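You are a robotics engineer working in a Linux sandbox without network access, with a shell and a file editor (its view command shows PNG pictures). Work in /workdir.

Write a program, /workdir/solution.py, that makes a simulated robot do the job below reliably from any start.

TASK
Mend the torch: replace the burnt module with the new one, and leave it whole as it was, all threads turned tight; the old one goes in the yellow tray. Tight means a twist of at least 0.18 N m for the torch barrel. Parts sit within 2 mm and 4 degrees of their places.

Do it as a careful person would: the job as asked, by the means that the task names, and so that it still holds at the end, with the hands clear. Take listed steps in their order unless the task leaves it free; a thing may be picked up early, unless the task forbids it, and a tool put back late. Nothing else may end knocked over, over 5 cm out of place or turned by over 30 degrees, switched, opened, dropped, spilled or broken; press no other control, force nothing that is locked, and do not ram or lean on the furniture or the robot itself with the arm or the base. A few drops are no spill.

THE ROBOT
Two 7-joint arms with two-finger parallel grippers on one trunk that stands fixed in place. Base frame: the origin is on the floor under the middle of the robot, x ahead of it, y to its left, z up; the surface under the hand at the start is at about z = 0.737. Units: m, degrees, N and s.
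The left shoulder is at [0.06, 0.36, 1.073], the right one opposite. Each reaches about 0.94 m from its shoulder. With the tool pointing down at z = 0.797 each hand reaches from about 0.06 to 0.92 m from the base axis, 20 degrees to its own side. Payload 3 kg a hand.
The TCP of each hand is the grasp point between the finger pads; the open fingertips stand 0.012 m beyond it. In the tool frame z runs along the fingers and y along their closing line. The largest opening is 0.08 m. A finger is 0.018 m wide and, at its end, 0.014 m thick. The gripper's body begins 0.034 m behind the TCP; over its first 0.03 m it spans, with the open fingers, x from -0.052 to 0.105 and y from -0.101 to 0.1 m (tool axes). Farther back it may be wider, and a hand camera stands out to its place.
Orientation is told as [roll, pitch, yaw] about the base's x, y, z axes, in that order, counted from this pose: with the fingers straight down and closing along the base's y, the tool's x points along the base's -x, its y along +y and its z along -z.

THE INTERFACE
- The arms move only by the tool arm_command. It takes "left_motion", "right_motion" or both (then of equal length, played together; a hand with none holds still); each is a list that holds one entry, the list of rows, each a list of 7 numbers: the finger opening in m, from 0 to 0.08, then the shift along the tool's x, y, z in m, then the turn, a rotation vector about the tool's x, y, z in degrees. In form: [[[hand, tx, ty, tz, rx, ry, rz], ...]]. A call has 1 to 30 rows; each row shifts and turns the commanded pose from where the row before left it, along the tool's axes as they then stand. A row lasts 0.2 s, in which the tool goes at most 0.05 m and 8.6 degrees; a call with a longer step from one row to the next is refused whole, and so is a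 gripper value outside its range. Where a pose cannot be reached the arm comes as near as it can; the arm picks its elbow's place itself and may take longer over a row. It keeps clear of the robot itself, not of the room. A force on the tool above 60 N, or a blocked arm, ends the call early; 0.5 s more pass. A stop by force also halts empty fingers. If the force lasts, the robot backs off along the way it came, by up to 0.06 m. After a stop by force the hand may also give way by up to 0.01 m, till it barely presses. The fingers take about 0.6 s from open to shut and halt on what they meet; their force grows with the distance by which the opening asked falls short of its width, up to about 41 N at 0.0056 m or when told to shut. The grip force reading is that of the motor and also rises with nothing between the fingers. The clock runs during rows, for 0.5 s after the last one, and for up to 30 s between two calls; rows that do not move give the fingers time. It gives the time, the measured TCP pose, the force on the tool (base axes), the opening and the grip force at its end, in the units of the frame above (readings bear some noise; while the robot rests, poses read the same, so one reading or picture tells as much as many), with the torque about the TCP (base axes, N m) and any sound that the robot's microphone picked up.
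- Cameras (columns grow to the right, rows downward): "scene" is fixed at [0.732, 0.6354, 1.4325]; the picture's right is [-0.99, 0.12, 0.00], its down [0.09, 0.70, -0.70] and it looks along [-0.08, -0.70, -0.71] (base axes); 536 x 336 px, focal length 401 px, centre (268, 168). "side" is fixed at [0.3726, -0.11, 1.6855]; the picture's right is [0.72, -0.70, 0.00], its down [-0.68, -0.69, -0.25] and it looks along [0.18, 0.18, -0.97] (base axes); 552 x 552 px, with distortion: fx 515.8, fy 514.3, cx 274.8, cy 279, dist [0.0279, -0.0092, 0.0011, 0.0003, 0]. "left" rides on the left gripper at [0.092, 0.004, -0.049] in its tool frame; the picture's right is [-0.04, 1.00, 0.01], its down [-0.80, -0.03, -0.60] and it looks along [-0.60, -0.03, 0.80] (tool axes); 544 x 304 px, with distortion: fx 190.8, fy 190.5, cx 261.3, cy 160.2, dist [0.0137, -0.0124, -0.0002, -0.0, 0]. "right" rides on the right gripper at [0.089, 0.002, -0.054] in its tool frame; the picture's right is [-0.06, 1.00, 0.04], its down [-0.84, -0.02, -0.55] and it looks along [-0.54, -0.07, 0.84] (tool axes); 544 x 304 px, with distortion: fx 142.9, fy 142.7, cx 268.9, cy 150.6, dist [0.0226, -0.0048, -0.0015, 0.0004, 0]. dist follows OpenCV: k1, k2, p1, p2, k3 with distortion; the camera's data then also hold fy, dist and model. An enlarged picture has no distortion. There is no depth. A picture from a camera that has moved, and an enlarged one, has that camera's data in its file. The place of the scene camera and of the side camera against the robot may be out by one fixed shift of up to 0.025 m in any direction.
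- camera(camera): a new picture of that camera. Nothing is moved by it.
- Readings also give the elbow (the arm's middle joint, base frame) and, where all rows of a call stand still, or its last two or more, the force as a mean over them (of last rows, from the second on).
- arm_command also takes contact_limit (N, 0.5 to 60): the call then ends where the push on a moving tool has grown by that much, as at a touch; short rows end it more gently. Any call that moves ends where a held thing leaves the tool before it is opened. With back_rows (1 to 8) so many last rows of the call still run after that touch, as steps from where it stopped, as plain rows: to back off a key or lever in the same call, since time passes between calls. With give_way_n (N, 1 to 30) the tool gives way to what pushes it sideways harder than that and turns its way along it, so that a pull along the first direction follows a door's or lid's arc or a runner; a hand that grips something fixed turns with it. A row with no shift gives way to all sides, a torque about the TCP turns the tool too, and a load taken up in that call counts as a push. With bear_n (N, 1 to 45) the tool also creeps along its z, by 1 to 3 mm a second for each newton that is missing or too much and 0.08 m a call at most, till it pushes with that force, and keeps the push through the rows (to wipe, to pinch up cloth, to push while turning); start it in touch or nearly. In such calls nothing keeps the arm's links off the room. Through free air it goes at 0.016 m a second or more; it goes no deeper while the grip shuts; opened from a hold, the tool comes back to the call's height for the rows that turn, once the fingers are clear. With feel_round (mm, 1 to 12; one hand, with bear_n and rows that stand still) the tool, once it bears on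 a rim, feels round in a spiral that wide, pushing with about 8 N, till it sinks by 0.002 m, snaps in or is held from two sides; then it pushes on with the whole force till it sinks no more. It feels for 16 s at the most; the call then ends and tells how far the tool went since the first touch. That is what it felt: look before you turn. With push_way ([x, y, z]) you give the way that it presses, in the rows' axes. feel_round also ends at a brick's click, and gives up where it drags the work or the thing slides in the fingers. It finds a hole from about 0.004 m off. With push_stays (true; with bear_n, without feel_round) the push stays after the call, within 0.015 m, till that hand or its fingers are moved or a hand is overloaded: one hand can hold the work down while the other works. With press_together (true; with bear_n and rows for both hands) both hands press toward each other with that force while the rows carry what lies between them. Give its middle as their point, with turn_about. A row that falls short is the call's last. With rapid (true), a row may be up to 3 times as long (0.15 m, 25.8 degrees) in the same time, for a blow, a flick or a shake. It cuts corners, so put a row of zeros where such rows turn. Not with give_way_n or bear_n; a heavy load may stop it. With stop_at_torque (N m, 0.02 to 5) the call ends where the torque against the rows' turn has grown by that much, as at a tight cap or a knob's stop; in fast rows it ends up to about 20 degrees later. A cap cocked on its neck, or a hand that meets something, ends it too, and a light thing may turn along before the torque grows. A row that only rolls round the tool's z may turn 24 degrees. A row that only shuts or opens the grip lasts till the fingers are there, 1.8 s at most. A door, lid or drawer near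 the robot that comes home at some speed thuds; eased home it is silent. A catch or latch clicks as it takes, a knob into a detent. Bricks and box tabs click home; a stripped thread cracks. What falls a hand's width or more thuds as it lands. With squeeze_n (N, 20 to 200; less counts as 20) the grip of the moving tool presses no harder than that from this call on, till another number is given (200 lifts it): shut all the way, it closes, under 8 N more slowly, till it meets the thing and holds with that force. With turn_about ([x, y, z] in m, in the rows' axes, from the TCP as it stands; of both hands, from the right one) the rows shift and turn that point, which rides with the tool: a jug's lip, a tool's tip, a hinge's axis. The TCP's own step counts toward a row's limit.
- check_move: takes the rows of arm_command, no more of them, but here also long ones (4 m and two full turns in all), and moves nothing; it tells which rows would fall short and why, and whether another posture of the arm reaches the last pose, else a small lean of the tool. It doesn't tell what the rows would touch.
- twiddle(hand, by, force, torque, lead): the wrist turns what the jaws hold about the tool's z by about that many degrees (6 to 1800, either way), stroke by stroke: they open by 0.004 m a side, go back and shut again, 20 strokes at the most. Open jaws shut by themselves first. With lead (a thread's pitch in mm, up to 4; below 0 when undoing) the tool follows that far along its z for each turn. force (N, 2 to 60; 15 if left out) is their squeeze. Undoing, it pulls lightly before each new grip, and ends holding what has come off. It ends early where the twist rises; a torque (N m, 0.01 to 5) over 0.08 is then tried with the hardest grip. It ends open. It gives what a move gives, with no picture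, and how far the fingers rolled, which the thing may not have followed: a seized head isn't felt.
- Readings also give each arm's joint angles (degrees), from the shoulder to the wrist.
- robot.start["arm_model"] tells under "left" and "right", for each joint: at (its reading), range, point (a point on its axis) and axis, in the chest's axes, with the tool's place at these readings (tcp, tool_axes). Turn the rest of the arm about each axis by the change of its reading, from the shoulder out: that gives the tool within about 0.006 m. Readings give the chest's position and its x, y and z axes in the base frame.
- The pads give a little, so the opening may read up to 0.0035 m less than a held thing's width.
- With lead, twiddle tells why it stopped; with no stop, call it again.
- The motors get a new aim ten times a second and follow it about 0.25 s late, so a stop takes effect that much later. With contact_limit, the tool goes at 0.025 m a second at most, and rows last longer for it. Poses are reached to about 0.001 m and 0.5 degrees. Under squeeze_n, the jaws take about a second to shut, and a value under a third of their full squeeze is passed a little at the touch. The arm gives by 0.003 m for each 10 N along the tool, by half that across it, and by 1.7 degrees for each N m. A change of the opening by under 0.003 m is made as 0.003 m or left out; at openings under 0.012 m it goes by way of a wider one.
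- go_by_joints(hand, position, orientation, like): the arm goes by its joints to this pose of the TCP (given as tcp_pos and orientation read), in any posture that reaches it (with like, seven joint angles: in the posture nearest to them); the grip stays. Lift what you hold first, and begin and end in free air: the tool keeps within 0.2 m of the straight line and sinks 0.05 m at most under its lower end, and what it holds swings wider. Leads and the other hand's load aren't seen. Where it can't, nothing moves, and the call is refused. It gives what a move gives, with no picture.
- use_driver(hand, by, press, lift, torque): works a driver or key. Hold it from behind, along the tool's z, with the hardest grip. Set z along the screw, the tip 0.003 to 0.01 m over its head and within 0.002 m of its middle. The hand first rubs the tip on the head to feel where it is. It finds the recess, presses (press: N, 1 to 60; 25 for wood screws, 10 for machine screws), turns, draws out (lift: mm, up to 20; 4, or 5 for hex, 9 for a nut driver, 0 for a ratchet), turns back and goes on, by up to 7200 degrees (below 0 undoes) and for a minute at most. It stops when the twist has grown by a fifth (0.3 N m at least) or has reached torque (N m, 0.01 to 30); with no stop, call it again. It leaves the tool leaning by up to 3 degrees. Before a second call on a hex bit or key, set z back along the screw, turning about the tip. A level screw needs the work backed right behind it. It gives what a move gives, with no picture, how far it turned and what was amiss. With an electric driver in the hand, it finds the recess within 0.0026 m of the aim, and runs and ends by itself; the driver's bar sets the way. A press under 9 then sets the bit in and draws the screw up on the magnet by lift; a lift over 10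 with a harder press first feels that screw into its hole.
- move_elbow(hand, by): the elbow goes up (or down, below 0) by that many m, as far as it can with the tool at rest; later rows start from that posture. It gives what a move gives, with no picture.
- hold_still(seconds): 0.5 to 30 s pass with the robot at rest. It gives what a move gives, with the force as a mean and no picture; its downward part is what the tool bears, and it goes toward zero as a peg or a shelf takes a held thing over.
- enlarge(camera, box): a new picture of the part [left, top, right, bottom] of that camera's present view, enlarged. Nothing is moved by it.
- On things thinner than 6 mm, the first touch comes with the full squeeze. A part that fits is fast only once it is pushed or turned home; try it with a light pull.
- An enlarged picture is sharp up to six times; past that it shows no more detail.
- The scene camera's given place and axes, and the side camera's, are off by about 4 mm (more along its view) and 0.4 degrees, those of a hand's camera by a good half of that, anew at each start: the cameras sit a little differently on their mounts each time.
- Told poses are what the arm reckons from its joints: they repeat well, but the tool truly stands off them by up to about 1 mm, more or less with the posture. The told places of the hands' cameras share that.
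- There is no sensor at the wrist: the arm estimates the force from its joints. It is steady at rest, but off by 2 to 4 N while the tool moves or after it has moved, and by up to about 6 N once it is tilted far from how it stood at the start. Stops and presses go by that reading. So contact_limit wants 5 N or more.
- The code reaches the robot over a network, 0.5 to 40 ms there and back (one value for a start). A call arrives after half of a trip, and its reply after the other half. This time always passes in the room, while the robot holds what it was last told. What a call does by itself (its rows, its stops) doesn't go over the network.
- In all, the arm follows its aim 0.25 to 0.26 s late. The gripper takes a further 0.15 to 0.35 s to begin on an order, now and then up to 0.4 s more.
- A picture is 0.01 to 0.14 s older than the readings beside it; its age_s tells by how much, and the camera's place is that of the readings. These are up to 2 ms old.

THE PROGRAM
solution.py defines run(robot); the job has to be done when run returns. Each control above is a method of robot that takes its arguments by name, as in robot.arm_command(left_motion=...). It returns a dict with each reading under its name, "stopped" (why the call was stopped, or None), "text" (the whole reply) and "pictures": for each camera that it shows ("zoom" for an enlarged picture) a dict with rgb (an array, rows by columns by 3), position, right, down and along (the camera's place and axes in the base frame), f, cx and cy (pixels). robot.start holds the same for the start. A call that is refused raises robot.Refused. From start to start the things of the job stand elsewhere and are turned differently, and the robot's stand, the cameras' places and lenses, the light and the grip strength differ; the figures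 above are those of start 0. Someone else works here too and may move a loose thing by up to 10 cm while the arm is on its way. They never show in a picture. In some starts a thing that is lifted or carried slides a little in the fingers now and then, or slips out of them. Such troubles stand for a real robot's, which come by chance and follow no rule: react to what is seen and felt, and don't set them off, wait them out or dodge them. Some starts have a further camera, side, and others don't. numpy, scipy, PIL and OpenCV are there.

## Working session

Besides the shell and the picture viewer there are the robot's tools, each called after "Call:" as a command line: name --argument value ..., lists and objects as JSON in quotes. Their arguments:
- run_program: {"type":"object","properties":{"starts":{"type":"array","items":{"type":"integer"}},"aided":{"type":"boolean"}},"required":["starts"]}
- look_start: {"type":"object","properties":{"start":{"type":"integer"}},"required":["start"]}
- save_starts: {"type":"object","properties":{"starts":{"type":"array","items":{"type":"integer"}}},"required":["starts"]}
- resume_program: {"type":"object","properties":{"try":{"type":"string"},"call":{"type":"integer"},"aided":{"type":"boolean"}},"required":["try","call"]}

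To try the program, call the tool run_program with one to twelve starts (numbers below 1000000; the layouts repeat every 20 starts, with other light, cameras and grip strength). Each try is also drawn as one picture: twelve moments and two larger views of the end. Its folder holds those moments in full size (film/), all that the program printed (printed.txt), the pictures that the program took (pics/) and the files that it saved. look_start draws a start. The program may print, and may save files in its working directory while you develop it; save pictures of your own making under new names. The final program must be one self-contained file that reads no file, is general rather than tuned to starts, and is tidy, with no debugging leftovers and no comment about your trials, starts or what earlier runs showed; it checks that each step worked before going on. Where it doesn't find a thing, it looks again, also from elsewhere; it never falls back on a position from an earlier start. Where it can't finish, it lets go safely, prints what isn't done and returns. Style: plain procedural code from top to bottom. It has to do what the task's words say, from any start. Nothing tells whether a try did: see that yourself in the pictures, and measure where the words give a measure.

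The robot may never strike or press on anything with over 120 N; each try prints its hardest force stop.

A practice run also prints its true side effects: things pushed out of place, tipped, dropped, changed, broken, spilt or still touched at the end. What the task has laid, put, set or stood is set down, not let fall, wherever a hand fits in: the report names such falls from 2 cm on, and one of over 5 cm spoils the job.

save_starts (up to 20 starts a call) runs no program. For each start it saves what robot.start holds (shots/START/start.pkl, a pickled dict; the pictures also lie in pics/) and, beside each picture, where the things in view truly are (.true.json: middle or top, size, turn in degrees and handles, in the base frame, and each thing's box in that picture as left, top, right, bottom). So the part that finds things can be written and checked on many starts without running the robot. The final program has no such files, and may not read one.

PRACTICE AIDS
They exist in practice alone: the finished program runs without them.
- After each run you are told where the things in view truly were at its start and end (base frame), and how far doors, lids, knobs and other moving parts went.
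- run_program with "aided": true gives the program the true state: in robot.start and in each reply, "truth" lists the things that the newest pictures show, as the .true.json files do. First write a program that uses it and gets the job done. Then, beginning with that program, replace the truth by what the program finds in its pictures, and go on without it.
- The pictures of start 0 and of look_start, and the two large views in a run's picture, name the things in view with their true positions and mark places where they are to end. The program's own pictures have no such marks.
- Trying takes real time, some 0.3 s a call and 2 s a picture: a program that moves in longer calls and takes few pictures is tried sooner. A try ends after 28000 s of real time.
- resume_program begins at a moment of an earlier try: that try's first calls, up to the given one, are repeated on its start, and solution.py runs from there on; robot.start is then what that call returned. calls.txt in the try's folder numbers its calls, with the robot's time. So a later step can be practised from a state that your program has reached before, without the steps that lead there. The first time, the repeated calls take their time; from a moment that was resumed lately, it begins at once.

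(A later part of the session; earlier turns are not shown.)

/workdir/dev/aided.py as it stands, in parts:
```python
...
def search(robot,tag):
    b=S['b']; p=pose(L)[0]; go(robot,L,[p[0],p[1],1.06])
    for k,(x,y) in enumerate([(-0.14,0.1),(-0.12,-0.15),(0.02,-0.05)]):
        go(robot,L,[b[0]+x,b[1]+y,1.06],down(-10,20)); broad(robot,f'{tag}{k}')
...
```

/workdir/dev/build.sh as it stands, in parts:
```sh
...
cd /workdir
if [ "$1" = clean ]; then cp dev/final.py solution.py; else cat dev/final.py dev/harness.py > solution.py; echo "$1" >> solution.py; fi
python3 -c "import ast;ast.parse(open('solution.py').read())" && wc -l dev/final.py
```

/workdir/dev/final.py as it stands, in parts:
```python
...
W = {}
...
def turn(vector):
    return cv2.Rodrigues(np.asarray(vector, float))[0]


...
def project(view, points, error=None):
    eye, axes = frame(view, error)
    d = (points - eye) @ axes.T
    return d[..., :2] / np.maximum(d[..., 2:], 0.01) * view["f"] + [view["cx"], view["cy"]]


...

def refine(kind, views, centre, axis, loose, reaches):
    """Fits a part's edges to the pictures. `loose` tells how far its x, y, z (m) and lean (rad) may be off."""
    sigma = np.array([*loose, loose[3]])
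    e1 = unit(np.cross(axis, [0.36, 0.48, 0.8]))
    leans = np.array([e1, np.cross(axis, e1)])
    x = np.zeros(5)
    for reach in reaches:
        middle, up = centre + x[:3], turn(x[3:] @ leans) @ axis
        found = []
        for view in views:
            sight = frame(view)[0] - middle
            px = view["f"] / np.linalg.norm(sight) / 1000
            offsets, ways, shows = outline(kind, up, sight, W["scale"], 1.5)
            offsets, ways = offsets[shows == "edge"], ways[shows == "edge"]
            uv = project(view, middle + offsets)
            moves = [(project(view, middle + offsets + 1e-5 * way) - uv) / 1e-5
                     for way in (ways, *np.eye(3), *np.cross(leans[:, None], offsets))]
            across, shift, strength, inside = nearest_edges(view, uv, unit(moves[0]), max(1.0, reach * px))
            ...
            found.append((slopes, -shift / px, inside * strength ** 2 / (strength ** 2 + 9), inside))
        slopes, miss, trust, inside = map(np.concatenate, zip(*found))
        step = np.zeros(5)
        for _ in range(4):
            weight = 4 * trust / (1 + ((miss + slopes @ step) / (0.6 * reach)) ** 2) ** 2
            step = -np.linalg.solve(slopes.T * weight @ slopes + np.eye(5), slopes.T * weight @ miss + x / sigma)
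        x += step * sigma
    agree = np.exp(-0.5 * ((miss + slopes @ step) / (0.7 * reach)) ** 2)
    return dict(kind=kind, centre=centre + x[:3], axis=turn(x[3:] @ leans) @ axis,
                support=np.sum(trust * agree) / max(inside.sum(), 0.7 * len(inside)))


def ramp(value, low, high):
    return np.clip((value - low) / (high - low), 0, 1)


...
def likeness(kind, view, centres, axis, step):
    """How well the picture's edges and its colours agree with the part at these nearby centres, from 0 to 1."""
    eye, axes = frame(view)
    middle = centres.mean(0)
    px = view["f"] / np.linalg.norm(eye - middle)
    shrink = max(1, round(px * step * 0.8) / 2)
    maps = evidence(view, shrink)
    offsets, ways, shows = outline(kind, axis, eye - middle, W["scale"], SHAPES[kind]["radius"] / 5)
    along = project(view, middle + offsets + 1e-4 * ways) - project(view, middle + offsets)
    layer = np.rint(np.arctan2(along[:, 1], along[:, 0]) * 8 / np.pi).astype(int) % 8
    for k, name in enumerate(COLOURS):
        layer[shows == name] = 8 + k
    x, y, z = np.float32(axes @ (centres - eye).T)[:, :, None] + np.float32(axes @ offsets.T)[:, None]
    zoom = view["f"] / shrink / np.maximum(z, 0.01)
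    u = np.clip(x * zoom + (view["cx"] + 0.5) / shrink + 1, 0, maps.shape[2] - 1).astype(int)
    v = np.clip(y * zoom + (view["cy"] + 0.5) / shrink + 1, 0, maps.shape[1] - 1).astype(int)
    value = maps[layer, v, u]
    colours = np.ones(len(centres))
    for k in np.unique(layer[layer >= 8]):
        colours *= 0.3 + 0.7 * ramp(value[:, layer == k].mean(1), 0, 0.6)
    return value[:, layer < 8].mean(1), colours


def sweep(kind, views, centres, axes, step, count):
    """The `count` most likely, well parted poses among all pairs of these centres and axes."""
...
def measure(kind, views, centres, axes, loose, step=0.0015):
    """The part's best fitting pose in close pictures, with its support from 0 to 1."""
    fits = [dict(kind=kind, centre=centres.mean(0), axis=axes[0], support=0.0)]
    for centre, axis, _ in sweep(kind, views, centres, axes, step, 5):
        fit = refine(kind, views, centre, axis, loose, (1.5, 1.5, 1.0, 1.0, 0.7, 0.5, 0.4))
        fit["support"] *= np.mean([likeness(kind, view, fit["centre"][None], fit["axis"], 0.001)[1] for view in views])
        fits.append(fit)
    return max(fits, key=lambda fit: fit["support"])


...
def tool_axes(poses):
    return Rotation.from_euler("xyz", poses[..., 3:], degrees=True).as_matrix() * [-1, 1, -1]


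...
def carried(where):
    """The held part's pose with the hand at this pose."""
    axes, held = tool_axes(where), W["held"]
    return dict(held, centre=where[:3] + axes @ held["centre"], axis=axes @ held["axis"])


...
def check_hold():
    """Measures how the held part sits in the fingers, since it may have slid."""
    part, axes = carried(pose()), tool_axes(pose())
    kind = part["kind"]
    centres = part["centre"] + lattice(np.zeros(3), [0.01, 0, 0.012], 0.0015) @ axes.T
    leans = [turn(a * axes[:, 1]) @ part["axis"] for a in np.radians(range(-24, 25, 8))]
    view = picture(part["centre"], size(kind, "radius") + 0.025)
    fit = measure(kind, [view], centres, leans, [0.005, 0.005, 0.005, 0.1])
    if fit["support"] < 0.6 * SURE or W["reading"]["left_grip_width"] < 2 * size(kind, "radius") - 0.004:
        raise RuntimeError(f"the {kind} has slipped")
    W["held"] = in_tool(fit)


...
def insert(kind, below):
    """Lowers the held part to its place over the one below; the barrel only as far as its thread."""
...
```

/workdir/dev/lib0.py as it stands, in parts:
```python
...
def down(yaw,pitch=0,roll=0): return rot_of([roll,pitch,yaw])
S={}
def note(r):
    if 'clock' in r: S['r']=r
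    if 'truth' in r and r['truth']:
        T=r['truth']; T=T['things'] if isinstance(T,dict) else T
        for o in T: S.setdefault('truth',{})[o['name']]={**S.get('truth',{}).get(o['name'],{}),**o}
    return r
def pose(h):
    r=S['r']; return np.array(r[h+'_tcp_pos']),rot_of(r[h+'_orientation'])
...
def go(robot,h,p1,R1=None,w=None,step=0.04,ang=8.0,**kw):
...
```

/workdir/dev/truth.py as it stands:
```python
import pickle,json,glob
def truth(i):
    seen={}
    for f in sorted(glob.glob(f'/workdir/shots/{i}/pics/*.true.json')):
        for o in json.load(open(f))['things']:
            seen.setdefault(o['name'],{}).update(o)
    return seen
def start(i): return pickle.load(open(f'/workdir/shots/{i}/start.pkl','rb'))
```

Call:
resume_program --try "026_start25" --call 145

```text
start 25: the program ran to its end; ended at 185 s after 0 calls; force stops 0; side effects: the hand isn't clear of hl barrel; picture: runs/027_start25/film.png
truly, at the start (base frame, m): new module middle [0.388, 0.141, 0.76], turned -121.0 degrees; torch reflector middle [0.493, 0.187, 0.824], turned -86.0 degrees; torch lens middle [0.493, 0.187, 0.84], turned -86.0 degrees; torch barrel middle [0.493, 0.187, 0.819], turned -86.0 degrees; yellow tray top [0.492, -0.012, 0.75], turned -113.0 degrees; yellow tray middle [0.492, -0.012, 0.757], turned -113.0 degrees; tumbler middle [0.416, 0.406, 0.792], turned -42.0 degrees; wire middle [0.387, 0.63, 0.841], turned to 0.0 degrees (shut 0.0, open 80.0); red lock peg middle [0.396, 0.543, 0.768], turned -86.0 degrees; wire middle [0.386, 0.659, 0.841], turned to 0.0 degrees (shut 0.0, open 80.0); thick yellow wire middle [0.393, 0.572, 0.778], turned -86.0 degrees; torch case middle [0.493, 0.187, 0.775], turned -86.0 degrees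; thick grey wire middle [0.391, 0.601, 0.778], turned -86.0 degrees; wire middle [0.384, 0.688, 0.841], turned to 0.0 degrees (shut 0.0, open 80.0); flat brown box lid flap middle [0.507, -0.2, 0.748], turned to 0.0 degrees (shut 90.0, open 0.0); thick orange wire middle [0.389, 0.63, 0.778], turned -86.0 degrees
truly, at the end (base frame, m): new module middle [0.388, 0.141, 0.76], turned -121.0 degrees; torch reflector middle [0.494, 0.187, 0.824], turned -86.0 degrees; torch lens middle [0.494, 0.187, 0.84], turned -86.0 degrees; torch barrel middle [0.378, 0.27, 0.777], turned -6.0 degrees; yellow tray top [0.492, -0.012, 0.75], turned -113.0 degrees; tumbler middle [0.416, 0.406, 0.792], turned -42.0 degrees; torch case middle [0.494, 0.187, 0.775], turned -86.0 degrees; red lock peg middle [0.396, 0.543, 0.768], turned -86.0 degrees; yellow tray middle [0.492, -0.012, 0.757], turned -113.0 degrees; thick yellow wire middle [0.393, 0.572, 0.778], turned -86.0 degrees; thick grey wire middle [0.391, 0.601, 0.778], turned -86.0 degrees; leaflet middle [0.722, 0.184, 0.879], turned -77.0 degrees; thick orange wire middle [0.389, 0.63, 0.778], turned -86.0 degrees; wire middle [0.387, 0.63, 0.841], turned to 0.0 degrees (shut 0.0, open 80.0); flat brown box left front ear middle [0.415, -0.607, 0.748], turned to -0.0 degrees (shut 90.0, open 0.0); flat brown box left side middle [0.408, -0.502, 0.748], turned to 0.0 degrees (shut 90.0, open 0.0)
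truly, parts that move: wire turns from 0 (shut) to 80 (open) degrees: 0 at the start, 0 to 0 on the way, 0 at the end; wire turns from 0 (shut) to 80 (open) degrees: 0 at the start, 0 to 0 on the way, 0 at the end; wire turns from 0 (shut) to 80 (open) degrees: 0 at the start, 0 to 0 on the way, 0 at the end; flat brown box lid flap turns from 90 (shut) to 0 (open) degrees: 0 at the start, 0 to 0 on the way, 0 at the end; flat brown box left front ear turns from 90 (shut) to 0 (open) degrees: -0 at the start, -0 to -0 on the way, -0 at the end; flat brown box left side turns from 90 (shut) to 0 (open) degrees: 0 at the start, 0 to 0 on the way, 0 at the end; flat brown box left back ear turns from 90 (shut) to 0 (open) degrees: 0 at the start, 0 to 0 on the way, 0 at the end; flat brown box front wall turns from 90 (shut) to 0 (open) degrees: -0 at the start, -0 to -0 on the way, -0 at the end
clock: 184.8 | left_tcp_pos: [0.3672, 0.2647, 0.7984] | left_orientation: [0.1, -15.1, 19.8] | left_wrist_force: [-0.4, 1.4, -1.1] | left_moment: [0.02, -0.07, -0.27] | left_grip_width: 0.0694 | left_finger_force: 0.1 | left_joint angles: [-70.1, 27.9, 71.4, 162.7, -104.7, 31.5, 118.1] | left_elbow: [0.1921, 0.4938, 1.3398] | left hand out of reach, approached as far as the arm can: row 1 (row 1: the arm would meet the robot's body; short by 0.006 m and 0.0 degrees) | left joints allow a turn about the tool's z of: [330.0, 0.0]
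```

Call:
resume_program --try "026_start38" --call 320

```text
start 38: the program ran to its end; ended at 398 s after 0 calls; force stops 0; side effects: hl barrel on the floor; hl lens is still touched; picture: runs/028_start38/film.png
truly, at the start (base frame, m): new module middle [0.36, 0.011, 0.746], turned -154.0 degrees; torch reflector middle [0.474, 0.114, 0.813], turned -96.0 degrees; torch lens middle [0.474, 0.114, 0.83], turned -96.0 degrees; torch barrel middle [0.474, 0.114, 0.809], turned 69.0 degrees; yellow tray top [0.462, -0.034, 0.736], turned -69.0 degrees; wire middle [0.44, 0.568, 0.817], turned to 0.0 degrees (shut 0.0, open 80.0); red lock peg middle [0.435, 0.49, 0.752], turned -96.0 degrees; leaflet middle [0.688, 0.08, 0.865], turned -99.0 degrees; wire middle [0.443, 0.594, 0.817], turned to 0.0 degrees (shut 0.0, open 80.0); wire middle [0.445, 0.62, 0.817], turned to 0.0 degrees (shut 0.0, open 80.0); yellow tray middle [0.462, -0.034, 0.743], turned -69.0 degrees; torch case middle [0.474, 0.114, 0.762], turned -96.0 degrees; thick black wire middle [0.444, 0.593, 0.76], turned -96.0 degrees; flat brown box lid flap middle [0.427, -0.27, 0.733], turned to 0.0 degrees (shut 90.0, open 0.0)
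truly, at the end (base frame, m): new module middle [0.475, 0.114, 0.793], turned 150.0 degrees; torch reflector middle [0.475, 0.114, 0.812], turned -94.0 degrees; torch lens middle [0.475, 0.113, 0.83], turned -94.0 degrees; torch barrel middle [-2.202, -0.318, 0.021], turned 19.0 degrees; burnt module middle [0.461, -0.035, 0.75], turned -37.0 degrees; yellow tray top [0.462, -0.034, 0.736], turned -69.0 degrees; torch case middle [0.475, 0.115, 0.762], turned -95.0 degrees; yellow tray middle [0.462, -0.034, 0.743], turned -69.0 degrees; leaflet middle [0.688, 0.08, 0.865], turned -99.0 degrees; flat brown box lid flap middle [0.427, -0.27, 0.733], turned to 0.0 degrees (shut 90.0, open 0.0); flat brown box middle [0.398, -0.563, 0.733], turned -6.0 degrees; flat brown box left side middle [0.281, -0.552, 0.733], turned to 0.0 degrees (shut 90.0, open 0.0); flat brown box back wall middle [0.408, -0.46, 0.733], turned to -0.0 degrees (shut 90.0, open 0.0); flat brown box front wall middle [0.388, -0.666, 0.733], turned to -0.0 degrees (shut 90.0, open 0.0); flat brown box left back ear middle [0.291, -0.45, 0.733], turned to 0.0 degrees (shut 90.0, open 0.0); flat brown box left front ear middle [0.271, -0.657, 0.733], turned to -0.0 degrees (shut 90.0, open 0.0)
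truly, parts that move: wire turns from 0 (shut) to 80 (open) degrees: 0 at the start, 0 to 0 on the way, 0 at the end; wire turns from 0 (shut) to 80 (open) degrees: 0 at the start, 0 to 0 on the way, 0 at the end; wire turns from 0 (shut) to 80 (open) degrees: 0 at the start, 0 to 0 on the way, 0 at the end; flat brown box lid flap turns from 90 (shut) to 0 (open) degrees: 0 at the start, 0 to 0 on the way, 0 at the end; flat brown box back wall turns from 90 (shut) to 0 (open) degrees: -0 at the start, -0 to -0 on the way, -0 at the end; flat brown box right side turns from 90 (shut) to 0 (open) degrees: 0 at the start, 0 to 0 on the way, 0 at the end; flat brown box right back ear turns from 90 (shut) to 0 (open) degrees: 0 at the start, 0 to 0 on the way, 0 at the end; flat brown box lid turns from 90 (shut) to 0 (open) degrees: 0 at the start, 0 to 0 on the way, 0 at the end
clock: 398.1 | left_tcp_pos: [0.477, 0.0836, 0.8489] | left_orientation: [0.5, -0.3, 49.7] | left_wrist_force: [-2.1, -1.2, 24.2] | left_moment: [0.4, 0.31, 0.06] | left_grip_width: 0.0141 | left_finger_force: 1.1 | left_joint angles: [-66.5, -72.4, 98.0, 130.3, 80.6, 72.8, 35.6] | left_elbow: [0.0129, 0.0479, 1.1579] | left joints allow a turn about the tool's z of: [280.0, -80.0]
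```

```bash
cd /workdir
cat > dev/p_elb.py <<'E'
def st(tag):
    r=S['r']; print(tag,r['clock'],r['left_tcp_pos'],r['left_orientation'][2],[round(j) for j in r['left_joint angles']],r['left_elbow'],r['stopped'] or '',[l[:150] for l in r['text'].split('\n') if 'reach' in l or ('elbow' in l and '_elbow' not in l)])
def run(robot):
    note(robot.start); h='left'; st('0'); S['wleft']=.05
    p,R=pose(h); go(robot,h,p+[0,0,.12]); st('up')
    for k in range(2):
        note(robot.move_elbow(hand=h,by=0.3)); st('elbow')
    for k in range(2):
        for x,y,yaw in ((.5,.1,-120),(.35,.25,50),(.35,-.1,-120),(.6,-.1,50)):
            go(robot,h,[x,y,1.0],down(-35)); go(robot,h,[x,y,1.0],down(yaw)); st('at')
            if k: note(robot.move_elbow(hand=h,by=0.3)); st(' elbow')
E
cat dev/lib0.py dev/p_elb.py > solution.py; python3 - <<'E'
import sys; sys.path.insert(0,'dev')
from truth import start
print(start(0)['arm_model']['left']['range'])
E
```

```text
[[-164.0, 164.0], [-99.0, 99.0], [-164.0, 164.0], [6.0, 174.0], [-164.0, 164.0], [-33.0, 179.0], [-209.0, 119.0]]
```

Call:
resume_program --try "026_start38" --call 319

```text
start 38: the program ran to its end; ended at 451 s after 23 calls; force stops 0; side effects: hl barrel on the floor; picture: runs/029_start38/film.png
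truly, at the start (base frame, m): new module middle [0.36, 0.011, 0.746], turned -154.0 degrees; torch reflector middle [0.474, 0.114, 0.813], turned -96.0 degrees; torch lens middle [0.474, 0.114, 0.83], turned -96.0 degrees; torch barrel middle [0.474, 0.114, 0.809], turned 69.0 degrees; yellow tray top [0.462, -0.034, 0.736], turned -69.0 degrees; wire middle [0.44, 0.568, 0.817], turned to 0.0 degrees (shut 0.0, open 80.0); red lock peg middle [0.435, 0.49, 0.752], turned -96.0 degrees; leaflet middle [0.688, 0.08, 0.865], turned -99.0 degrees; wire middle [0.443, 0.594, 0.817], turned to 0.0 degrees (shut 0.0, open 80.0); wire middle [0.445, 0.62, 0.817], turned to 0.0 degrees (shut 0.0, open 80.0); yellow tray middle [0.462, -0.034, 0.743], turned -69.0 degrees; torch case middle [0.474, 0.114, 0.762], turned -96.0 degrees; thick black wire middle [0.444, 0.593, 0.76], turned -96.0 degrees; flat brown box lid flap middle [0.427, -0.27, 0.733], turned to 0.0 degrees (shut 90.0, open 0.0)
truly, at the end (base frame, m): new module middle [0.474, 0.113, 0.793], turned 150.0 degrees; torch reflector middle [0.474, 0.114, 0.813], turned -95.0 degrees; torch lens middle [0.474, 0.114, 0.83], turned -95.0 degrees; torch barrel middle [-2.202, -0.318, 0.021], turned 19.0 degrees; burnt module middle [0.461, -0.035, 0.75], turned -37.0 degrees; yellow tray top [0.462, -0.034, 0.736], turned -69.0 degrees; leaflet middle [0.688, 0.08, 0.865], turned -99.0 degrees; yellow tray middle [0.462, -0.034, 0.743], turned -69.0 degrees; torch case middle [0.474, 0.114, 0.762], turned -96.0 degrees; flat brown box lid flap middle [0.427, -0.27, 0.733], turned to 0.0 degrees (shut 90.0, open 0.0); flat brown box right lid wing middle [0.526, -0.371, 0.733], turned to 0.0 degrees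 (shut 90.0, open 0.0); flat brown box middle [0.398, -0.563, 0.733], turned -6.0 degrees; flat brown box left side middle [0.281, -0.552, 0.733], turned to 0.0 degrees (shut 90.0, open 0.0); flat brown box back wall middle [0.408, -0.46, 0.733], turned to -0.0 degrees (shut 90.0, open 0.0); flat brown box front wall middle [0.388, -0.666, 0.733], turned to -0.0 degrees (shut 90.0, open 0.0); flat brown box left back ear middle [0.291, -0.45, 0.733], turned to 0.0 degrees (shut 90.0, open 0.0)
truly, parts that move: wire turns from 0 (shut) to 80 (open) degrees: 0 at the start, 0 to 0 on the way, 0 at the end; wire turns from 0 (shut) to 80 (open) degrees: 0 at the start, 0 to 0 on the way, 0 at the end; wire turns from 0 (shut) to 80 (open) degrees: 0 at the start, 0 to 0 on the way, 0 at the end; flat brown box lid flap turns from 90 (shut) to 0 (open) degrees: 0 at the start, 0 to 0 on the way, 0 at the end; flat brown box back wall turns from 90 (shut) to 0 (open) degrees: -0 at the start, -0 to -0 on the way, -0 at the end; flat brown box right side turns from 90 (shut) to 0 (open) degrees: 0 at the start, 0 to 0 on the way, 0 at the end; flat brown box right back ear turns from 90 (shut) to 0 (open) degrees: 0 at the start, 0 to 0 on the way, 0 at the end; flat brown box lid turns from 90 (shut) to 0 (open) degrees: 0 at the start, 0 to 0 on the way, 0 at the end
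0 395.6 [0.4676, 0.064, 0.8983] 50.2 [-62, -71, 92, 130, 76, 77, 39] [-0.0059, 0.057, 1.175]  []
up 396.8 [0.4678, 0.0646, 1.0186] 50.2 [-60, -67, 77, 126, 64, 87, 42] [-0.0119, 0.0729, 1.212]  []
elbow 398.8 [0.4679, 0.0643, 1.0183] 50.2 [-35, -12, 70, 131, 14, 53, 76] [0.0762, 0.276, 1.3879]  ['left hand out of reach, approached as far as the arm can: row 1']
elbow 400.3 [0.4678, 0.0644, 1.0185] 50.2 [-6, -5, 41, 132, 5, 52, 83] [0.0979, 0.3089, 1.3931]  ['left hand out of reach, approached as far as the arm can: row 1']
at 405.7 [0.5001, 0.0997, 0.9994] -120.0 [-2, -1, 32, 131, 1, 50, -90] [0.125, 0.3179, 1.3902]  []
at 411.1 [0.3492, 0.2502, 0.9999] 50.2 [-21, -51, 44, 163, 37, 64, 42] [-0.114, 0.2331, 1.3189]  []
at 418.1 [0.3494, -0.1007, 1.0002] -119.9 [-61, -8, 118, 124, 10, 52, -69] [0.083, 0.25, 1.3799]  []
at 423.6 [0.5988, -0.0996, 1.0] 50.2 [-94, -56, 110, 80, 52, 79, 66] [0.157, 0.0888, 1.2271]  []
at 429.0 [0.5003, 0.1005, 0.9998] -119.9 [-48, -5, 78, 131, 6, 51, -94] [0.113, 0.298, 1.3892]  []
 elbow 429.9 [0.5004, 0.1005, 0.9999] -119.7 [-48, -5, 78, 131, 6, 51, -94] [0.113, 0.298, 1.3892]  ['left hand out of reach, approached as far as the arm can: row 1']
at 435.4 [0.3502, 0.2503, 1.0003] 50.1 [-40, -71, 59, 161, 55, 82, 26] [-0.1109, 0.122, 1.2171]  []
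 elbow 437.1 [0.3493, 0.2514, 0.9998] 50.2 [2, -41, 20, 165, 17, 55, 58] [-0.092, 0.3361, 1.3608]  ['left hand out of reach, approached as far as the arm can: row 1']
at 444.1 [0.3504, -0.1001, 0.9995] -119.7 [16, 6, 42, 124, -5, 52, -58] [0.1332, 0.281, 1.3821]  []
 elbow 444.9 [0.3503, -0.1002, 0.9996] -119.7 [16, 6, 42, 124, -5, 52, -58] [0.1332, 0.281, 1.3821]  ['left hand out of reach, approached as far as the arm can: row 1']
at 450.5 [0.6, -0.1, 0.9994] 50.1 [35, 33, 7, 83, -4, 65, 93] [0.2501, 0.215, 1.295]  []
 elbow 451.3 [0.6002, -0.1006, 0.9996] 49.8 [35, 33, 7, 83, -4, 65, 93] [0.25, 0.2139, 1.295]  ['left hand out of reach, approached as far as the arm can: row 1']
```

```bash
cd /workdir
for i in 19 37; do grep -B3 "did not get round" runs/026_start$i/log.txt | grep -v "PRINT\|^--" | cut -c13-200 | sed 's/stopped in row//; s/(left hand): the force on the tool changed by as much a.//' | head -9; done; echo; grep -E "best_pose refl|v3 a.* reflector|HELD refl|lower|PRINT|STOP|v3 a.* lens" runs/026_start32/log.txt | sed -n '/staged/,$p' | cut -c13-170 | sed 's/stopped in row//; s/(left hand): the force on the tool changed by as much a.//; s/measure //' | head -42
```

```text
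p118 best_pose new module [563.0 92.0 22.0] [0.0 0.0 30.0] unreach 0 
p119 measure v1 a1 new module sup 0.79 at [562.6 92.3 13.3] tilt 0.5 | err [-0.4 0.3 1.7] true tilt 0 
p119 STOP  30   [0.563, 0.0931, 0.7805] [0.1, 0.1, 30.2] [-0.3, -1.3, 2.5]
p143 best_pose new module [563.0 92.0 23.0] [0.0 0.0 30.0] unreach 0 
p144 measure v1 a1 new module sup 0.74 at [562.1 91.9 13.8] tilt 0.2 | err [-0.9 -0.1 2.3] true tilt 0 
p144 STOP  29   [0.5625, 0.0923, 0.7807] [0.4, 0.0, 30.0] [0.6, 0.0, 1.8]
p168 best_pose new module [563.0 92.0 23.0] [0.0 0.0 -150.0] unreach 0 
p169 measure v1 a1 new module sup 0.79 at [562.5 92.1 14.1] tilt 0.3 | err [-0.5 0.1 2.5] true tilt 0 
p169 STOP  18   [0.5629, 0.0919, 0.7815] [0.2, 0.0, -149.7] [0.3, 0.5, 2.9]
p085 best_pose barrel [375.0 61.0 46.0] [0.0 0.0 0.0] unreach 0 
p086 measure v1 a1 barrel sup 0.75 at [375.5 61.2 31.0] tilt 0.2 | err [0.5 0.2 0.2] true tilt 0 
p086 STOP  12   [0.3761, 0.0612, 0.7907] [-0.1, 0.0, 0.1] [-0.8, -1.3, 1.1]
p104 best_pose barrel [375.0 61.0 46.0] [0.0 0.0 0.0] unreach 0 
p105 measure v1 a1 barrel sup 0.76 at [375.4 61.2 31.0] tilt 0.2 | err [0.4 0.2 0.2] true tilt 0 
p105 STOP  12   [0.3761, 0.0605, 0.7911] [-0.3, -0.3, 0.2] [0.6, -1.1, 1.4]
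p123 best_pose barrel [375.0 61.0 46.0] [0.0 0.0 -50.0] unreach 0 
p124 measure v1 a1 barrel sup 0.80 at [375.7 60.7 30.7] tilt 0.2 | err [0.7 -0.3 -0.2] true tilt 0 
p124 STOP  12   [0.3753, 0.0616, 0.7864] [0.1, -0.2, -50.1] [-0.5, 0.0, 1.4]

p063 PRINT Trouble: staged: the held thing left the tool
p093 v3 a1 lens sup 0.87 at [304.6 144.2 8.7] tilt 0.1 | err [-0.4 -0.8 -1.5] true tilt 180 
p096 v3 a1 reflector sup 0.22 at [454.2 9.3 66.3] tilt 2.3 home [8.9 3.0 -8.4] | err [143.2 37.3 46.2] true tilt 90 
p096 v3 a120 reflector sup 0.28 at [442.1 -3.7 54.3] tilt 137.5 | err [131.1 24.3 34.2] true tilt 90 
p099 v3 a1 reflector sup 0.20 at [311.5 -29.8 15.8] tilt 2.8 | err [0.5 -1.8 -4.3] true tilt 90 
p099 v3 a120 reflector sup 0.64 at [310.9 -28.4 20.3] tilt 90.5 | err [-0.1 -0.4 0.2] true tilt 90 
p102 best_pose reflector [307.0 -29.0 24.0] [0.0 50.0 -166.0] unreach 0 
p103 STOP  11   [0.307, -0.0294, 0.79] [0.8, 49.7, -164.7] [-3.2, -0.2, -0.9]
p103 PRINT Trouble: the fingers did not get round the reflector
p121 v3 a1 lens sup 0.85 at [304.6 144.2 8.3] tilt 0.1 | err [-0.4 -0.8 -1.8] true tilt 180 
p124 v3 a1 reflector sup 0.66 at [309.9 -25.4 19.9] tilt 90.4 | err [-0.1 -0.4 -0.2] true tilt 90 
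p127 best_pose reflector [309.0 -26.0 24.0] [0.0 -20.0 12.0] unreach 0 
p128 STOP  16   [0.3066, -0.0254, 0.7608] [-0.4, -19.9, 12.0] [-2.2, 1.4, -0.4]
p128 PRINT Trouble: the fingers did not get round the reflector
p146 v3 a1 lens sup 0.77 at [304.4 144.0 8.5] tilt 0.5 | err [-0.6 -1.0 -1.7] true tilt 180 
p149 v3 a1 reflector sup 0.64 at [309.7 -25.1 20.2] tilt 90.8 | err [-0.3 -0.1 0.1] true tilt 90 
p155 best_pose reflector [311.0 -25.0 24.0] [0.0 25.0 12.0] unreach 0 
p158 v1 a7 HELD reflector sup 0.86 at [310.0 -25.0 40.5] tilt 89.8 | err [-0.0 -0.0 -0.6] true tilt 90 
p158 best_pose reflector [445.0 163.0 26.0] [0.0 50.0 -100.0] unreach 0 
p159 v1 a7 HELD reflector sup 0.83 at [446.4 165.2 55.2] tilt 65.2 | err [0.4 -0.8 -1.0] true tilt 65 
p159 lower high -0.1 F [-2.2, -0.2, -2.8] 
p162 v3 a1 reflector sup 0.26 at [450.6 172.7 22.4] tilt 73.7 | err [0.6 -1.3 1.3] true tilt 90 
p162 v3 a120 reflector sup 0.70 at [450.7 173.1 21.3] tilt 90.1 | err [0.7 -0.9 0.2] true tilt 90 
p162 best_pose reflector [451.0 177.0 25.0] [0.0 50.0 79.0] unreach 0 
p165 v1 a7 HELD reflector sup 0.79 at [450.3 174.5 40.0] tilt 88.5 | err [0.3 0.5 -0.1] true tilt 90 
p165 best_pose reflector [443.0 148.0 24.0] [0.0 -20.0 -40.0] unreach 0 
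p166 v1 a7 HELD reflector sup 0.82 at [445.8 146.7 54.3] tilt 18.7 | err [0.8 -0.3 0.2] true tilt 20 
p166 lower high 1.8 F [-1.0, 1.6, -0.3] 
p169 v3 a1 reflector sup 0.43 at [448.5 143.0 14.1] tilt 13.3 | err [0.5 -1.0 0.0] true tilt 0 
p169 v3 a120 reflector sup 0.84 at [448.3 143.2 14.1] tilt 179.6 | err [0.3 -0.8 0.0] true tilt 0 
p169 best_pose reflector [447.0 144.0 19.0] [0.0 -20.0 -40.0] unreach 0 
p172 v1 a7 HELD reflector sup 0.84 at [449.4 143.1 34.6] tilt 179.9 | err [0.4 -0.9 -0.6] true tilt 0 
p172 best_pose reflector [445.0 163.0 26.0] [0.0 50.0 -100.0] unreach 0 
p173 v1 a7 HELD reflector sup 0.81 at [445.1 166.0 52.6] tilt 109.0 | err [0.1 0.0 -1.5] true tilt 70 
p173 lower high -0.3 F [-2.5, -0.3, -1.9] 
p176 v3 a1 reflector sup 0.26 at [443.1 150.0 17.8] tilt 109.6 | err [-0.9 -8.0 -3.3] true tilt 90 
p176 v3 a120 reflector sup 0.39 at [444.1 156.4 20.1] tilt 96.7 | err [0.1 -1.6 -1.0] true tilt 90 
p176 PRINT Trouble: the reflector did not stay where it was put
p191 v3 a1 lens sup 0.82 at [304.5 144.2 8.8] tilt 0.3 | err [-0.5 -0.8 -1.3] true tilt 180 
p197 v3 a1 reflector sup 0.29 at [443.8 155.9 21.5] tilt 105.2 | err [-0.2 -2.1 0.3] true tilt 90 
p197 v3 a120 reflector sup 0.39 at [443.8 154.9 20.1] tilt 83.0 | err [-0.2 -3.1 -1.0] true tilt 90 
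p200 v3 a1 reflector sup 0.22 at [452.4 6.7 65.4] tilt 2.0 home [7.1 0.4 -9.3] | err [8.4 -151.3 44.3] true tilt 90 
```

```bash
cd /workdir
cat > dev/t_hold.py <<'E'
import sys,glob,re,numpy as np
sys.path.insert(0,'/workdir/dev'); import final as F; from pv import pic
from multiprocessing import Pool
N={'barrel':'torch barrel','optics':'torch reflector','reflector':'torch reflector','lens':'torch lens','new module':'new module','burnt module':'burnt module'}
jobs=[]
for d in sorted(glob.glob('/workdir/runs/0[23]*_start*/log.txt')):
    for l in open(d):
        m=re.search(r'p(\d+) measure v1 a\d+ HELD',l)
        if m: jobs.append((d.split('/')[-2],int(m[1])))
def crop(v,lim):
    if not lim: return v
    A=F.tool_axes(v['pose']); d=A@np.array([-np.sin(np.radians(lim)),0,np.cos(np.radians(lim))])
    r=int(F.project(v,v['position']+.1*d,np.zeros(6))[1]); v['rgb']=v['rgb'][:max(r,20)]; return v
def one(j):
    d,n,lim=j; v=pic(d,n); F.W.update(v['W']); v=crop(v,lim); p=v['pose']; k=F.W['held']['kind']; o=v['truth'][N[k]]
    F.W['reading']={'left_tcp_pos':p[:3],'left_orientation':p[3:],'left_grip_width':.08}; F.picture=lambda *a:v
    pr=F.carried(p); e0=np.linalg.norm(pr['centre']-o['centre'])*1000
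    try: F.check_hold()
    except RuntimeError: return d,n,k,e0,99,99,0
    f=F.carried(p); return d,n,k,e0,np.linalg.norm(f['centre']-o['centre'])*1000,abs(np.degrees(np.arccos(np.clip(f['axis'][2],-1,1)))-o['tilt']),f.get('support',0)
if __name__=='__main__':
  for lim in (0,60):
    R=Pool(8).map(one,[(*j,lim) for j in jobs]); R=[r for r in R if r[2]!='reflector']
    for k in N:
        A=np.array([r[3:] for r in R if r[2]==k and r[3]<5])
        if len(A): print(lim,k,len(A),'err',np.percentile(A[:,1],[50,90,100]).round(1),'tilt',np.percentile(A[:,2],[50,90,100]).round(1),'sup',np.percentile(A[:,3],[0,10,50]).round(2))
    print('  bad',[(r[0][1:3]+r[0][9:],r[1],r[2][:3],round(r[3]),round(r[4]),round(r[5]),round(float(r[6]),2)) for r in R if r[4]>3.2 or r[5]>3][:14])
E
nproc; time python3 dev/t_hold.py
```

```text
2
0 barrel 81 err [ 0.8  1.6 14. ] tilt [ 0.3  0.5 20.4] sup [0.32 0.75 0.87]
0 optics 82 err [ 0.8  1.5 99. ] tilt [ 0.4  0.7 99. ] sup [0.   0.75 0.81]
0 new module 47 err [ 0.9  2.9 99. ] tilt [ 0.3 16.6 99. ] sup [0.   0.51 0.82]
0 burnt module 50 err [1.  2.1 5.2] tilt [  0.7   9.  179.7] sup [0.6  0.66 0.79]
  bad [('2019', 45, 'bur', 3, 1, 3, 0.62), ('2027', 53, 'bar', 4, 9, 13, 0.39), ('2027', 54, 'bar', 9, 9, 15, 0.36), ('2511', 38, 'opt', 19, 6, 4, 0.48), ('2518', 47, 'bur', 1, 1, 9, 0.6), ('2519', 45, 'bur', 4, 1, 10, 0.68), ('2619', 45, 'bur', 4, 3, 4, 0.62), ('2625', 31, 'bar', 2, 8, 14, 0.45), ('2625', 32, 'bar', 9, 10, 11, 0.36), ('2634', 31, 'bar', 2, 14, 20, 0.32), ('2634', 32, 'bar', 13, 20, 15, 0.34), ('2634', 53, 'opt', 1, 99, 99, 0.0), ('2634', 77, 'bur', 2, 2, 11, 0.67), ('2634', 79, 'bur', 2, 3, 1, 0.9)]
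60 barrel 81 err [99. 99. 99.] tilt [99. 99. 99.] sup [0. 0. 0.]
60 optics 82 err [99. 99. 99.] tilt [99. 99. 99.] sup [0. 0. 0.]
60 new module 47 err [10.1 99.  99. ] tilt [18.6 99.  99. ] sup [0.   0.   0.46]
60 burnt module 50 err [2.1 3.7 7.3] tilt [  8.8  18.2 179.9] sup [0.56 0.59 0.69]
  bad [('2019', 31, 'bar', 2, 13, 19, 0.39), ('2019', 32, 'bar', 1, 99, 99, 0.0), ('2019', 38, 'opt', 1, 99, 99, 0.0), ('2019', 39, 'opt', 1, 99, 99, 0.0), ('2019', 45, 'bur', 3, 1, 6, 0.71), ('2021', 31, 'bar', 4, 11, 16, 0.41), ('2021', 32, 'bar', 1, 99, 99, 0.0), ('2021', 38, 'opt', 0, 99, 99, 0.0), ('2021', 39, 'opt', 1, 99, 99, 0.0), ('2021', 45, 'bur', 3, 4, 7, 0.68), ('2021', 56, 'new', 1, 99, 99, 0.0), ('2021', 57, 'new', 0, 11, 15, 0.44), ('2021', 63, 'opt', 1, 99, 99, 0.0), ('2021', 64, 'opt', 1, 99, 99, 0.0)]
real	0m28.977s
user	0m53.630s
sys	0m3.363s
```

```bash
cd /workdir; python3 - <<'E'
s=open('dev/final.py').read()
def rep(a,b,n=1):
    global s
    assert s.count(a)==n,(a,s.count(a)); s=s.replace(a,b)
rep('''    value = maps[layer, v, u]
    colours = np.ones(len(centres))
    for k in np.unique(layer[layer >= 8]):
        colours *= 0.3 + 0.7 * ramp(value[:, layer == k].mean(1), 0, 0.6)
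    return value[:, layer < 8].mean(1), colours''','''    value, inside = maps[layer, v, u], (u % (maps.shape[2] - 1) > 0) & (v % (maps.shape[1] - 1) > 0)
    colours = np.ones(len(centres))
    for k in np.unique(layer[layer >= 8]):
        colours *= 0.3 + 0.7 * ramp(np.where(inside, value, 0.6)[:, layer == k].mean(1), 0, 0.6)
    return value[:, layer < 8].mean(1) / np.maximum(inside[:, layer < 8].mean(1), 0.5), colours''')
rep("max(inside.sum(), 0.7 * len(inside))","max(inside.sum(), 0.5 * len(inside))")
rep('''    fit = measure(kind, [view], centres, leans, [0.005, 0.005, 0.005, 0.1])
''','''    same = refine(kind, [view], part["centre"], part["axis"], [0.002, 0.002, 0.002, 0.03])
    slid = measure(kind, [view], centres, leans, [0.005, 0.005, 0.005, 0.1])
    fit = slid if slid["support"] > same["support"] + 0.08 else same
''')
rep("def refine(kind, views, centre, axis, loose, reaches):","def refine(kind, views, centre, axis, loose):")
rep("    for reach in reaches:","    for reach in (1.5, 1.5, 1.0, 1.0, 0.7, 0.5, 0.4):")
rep('''    return dict(kind=kind, centre=centre + x[:3], axis=turn(x[3:] @ leans) @ axis,
                support=np.sum(trust * agree) / max(inside.sum(), 0.5 * len(inside)))''','''    middle, up = centre + x[:3], turn(x[3:] @ leans) @ axis
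    colours = np.mean([likeness(kind, view, middle[None], up, 0.001)[1] for view in views])
    return dict(kind=kind, centre=middle, axis=up, support=colours * np.mean(trust * agree) / max(inside.mean(), 0.5))''')
rep('''    for centre, axis, _ in sweep(kind, views, centres, axes, step, 5):
        fit = refine(kind, views, centre, axis, loose, (1.5, 1.5, 1.0, 1.0, 0.7, 0.5, 0.4))
        fit["support"] *= np.mean([likeness(kind, view, fit["centre"][None], fit["axis"], 0.001)[1] for view in views])
        fits.append(fit)
''','''    fits += [refine(kind, views, centre, axis, loose) for centre, axis, _ in sweep(kind, views, centres, axes, step, 5)]
''')
open('dev/final.py','w').write(s)
t=open('dev/t_hold.py').read()
t=t.replace("d,n,lim=j;","d,n,lim,sl=j;").replace("    try: F.check_hold()","""    if sl:
        g=np.random.default_rng(n); R=F.turn([0,np.radians(g.uniform(-15,15)),0]); h=F.W['held']; F.W['held']=dict(h,centre=R@h['centre']+[g.uniform(-.003,.003),0,g.uniform(-.006,0)],axis=R@h['axis'])
    try: F.check_hold()""").replace("for lim in (0,60):","for lim,sl in ((0,0),(0,1),(60,0),(60,1)):").replace("(*j,lim)","(*j,lim,sl)").replace("Pool(8)","Pool(2)").replace("[:14]","[:9]").replace("R=[r for r in R if r[2]!='reflector']","R=[r for r in R if r[2]!='reflector' and r[3]<4]")
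open('dev/t_hold.py','w').write(t)
E
python3 dev/t_hold.py
```

```text
0 barrel 80 err [0.8 1.4 2.3] tilt [0.3 0.5 0.7] sup [0.36 0.76 0.88]
0 optics 82 err [0.8 1.4 2.1] tilt [0.4 0.7 1.1] sup [0.52 0.75 0.82]
0 new module 47 err [0.9 2.2 3.5] tilt [ 0.2  0.5 16.3] sup [0.56 0.71 0.84]
0 burnt module 48 err [0.9 1.8 3.4] tilt [0.5 1.1 3.5] sup [0.58 0.71 0.8 ]
  bad [('2519', 45, 'bur', 4, 3, 4, 0.61), ('2634', 79, 'bur', 2, 3, 1, 0.9), ('2634', 122, 'new', 3, 3, 16, 0.56)]
0 barrel 80 err [0.8 1.5 3.4] tilt [0.3 0.5 4.1] sup [0.4  0.76 0.88]
0 optics 82 err [0.8 1.5 4. ] tilt [0.4 0.7 2.4] sup [0.55 0.76 0.82]
0 new module 47 err [0.9 2.2 5.3] tilt [ 0.2  1.9 13.9] sup [0.39 0.64 0.85]
0 burnt module 48 err [1.  3.  3.9] tilt [ 0.7  5.9 12.8] sup [0.56 0.62 0.78]
  bad [('2019', 45, 'bur', 3, 2, 3, 0.63), ('2022', 45, 'bur', 2, 2, 9, 0.69), ('2027', 67, 'bur', 2, 4, 3, 0.67), ('2028', 90, 'bur', 1, 1, 11, 0.65), ('203', 31, 'bar', 3, 3, 4, 0.51), ('206', 47, 'bur', 1, 1, 3, 0.6), ('2516', 47, 'bur', 0, 4, 4, 0.68), ('2519', 45, 'bur', 4, 4, 4, 0.65), ('2528', 45, 'bur', 2, 2, 3, 0.6)]
60 barrel 80 err [ 0.9  1.8 12.6] tilt [ 0.3  0.7 13.1] sup [0.44 0.53 0.62]
60 optics 82 err [0.8 1.5 2.1] tilt [0.3 0.6 1.3] sup [0.36 0.44 0.5 ]
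60 new module 47 err [1.  2.2 5.3] tilt [ 0.3  0.8 16.3] sup [0.55 0.72 0.82]
60 burnt module 48 err [1.2 2.2 3.5] tilt [0.4 0.8 4.8] sup [0.66 0.74 0.84]
  bad [('2024', 31, 'bar', 4, 3, 6, 0.45), ('2027', 31, 'bar', 3, 13, 13, 0.52), ('2027', 53, 'bar', 4, 8, 12, 0.44), ('2519', 45, 'bur', 4, 1, 5, 0.66), ('2634', 79, 'bur', 2, 4, 1, 0.9), ('2634', 122, 'new', 3, 4, 16, 0.55), ('2634', 204, 'new', 3, 5, 10, 0.58), ('2636', 81, 'bur', 1, 1, 4, 0.66), ('2637', 65, 'bur', 2, 2, 5, 0.74)]
60 barrel 80 err [ 1.   3.1 12. ] tilt [ 0.4  4.3 15.3] sup [0.35 0.45 0.62]
60 optics 82 err [0.9 2.  4.2] tilt [0.7 2.6 5.2] sup [0.35 0.4  0.5 ]
60 new module 47 err [1.5 4.6 8. ] tilt [ 0.5  4.8 22.1] sup [0.47 0.68 0.81]
60 burnt module 48 err [1.8 3.9 5.7] tilt [ 1.3  8.4 14.3] sup [0.59 0.63 0.8 ]
  bad [('2019', 45, 'bur', 3, 6, 14, 0.66), ('2022', 31, 'bar', 4, 10, 14, 0.48), ('2022', 45, 'bur', 2, 6, 14, 0.73), ('2022', 47, 'bur', 1, 4, 8, 0.74), ('2022', 56, 'new', 1, 7, 6, 0.75), ('2022', 57, 'new', 2, 3, 3, 0.83), ('2022', 71, 'bar', 2, 4, 2, 0.52), ('2024', 39, 'opt', 1, 2, 4, 0.47), ('2024', 45, 'bur', 2, 3, 1, 0.77)]
```

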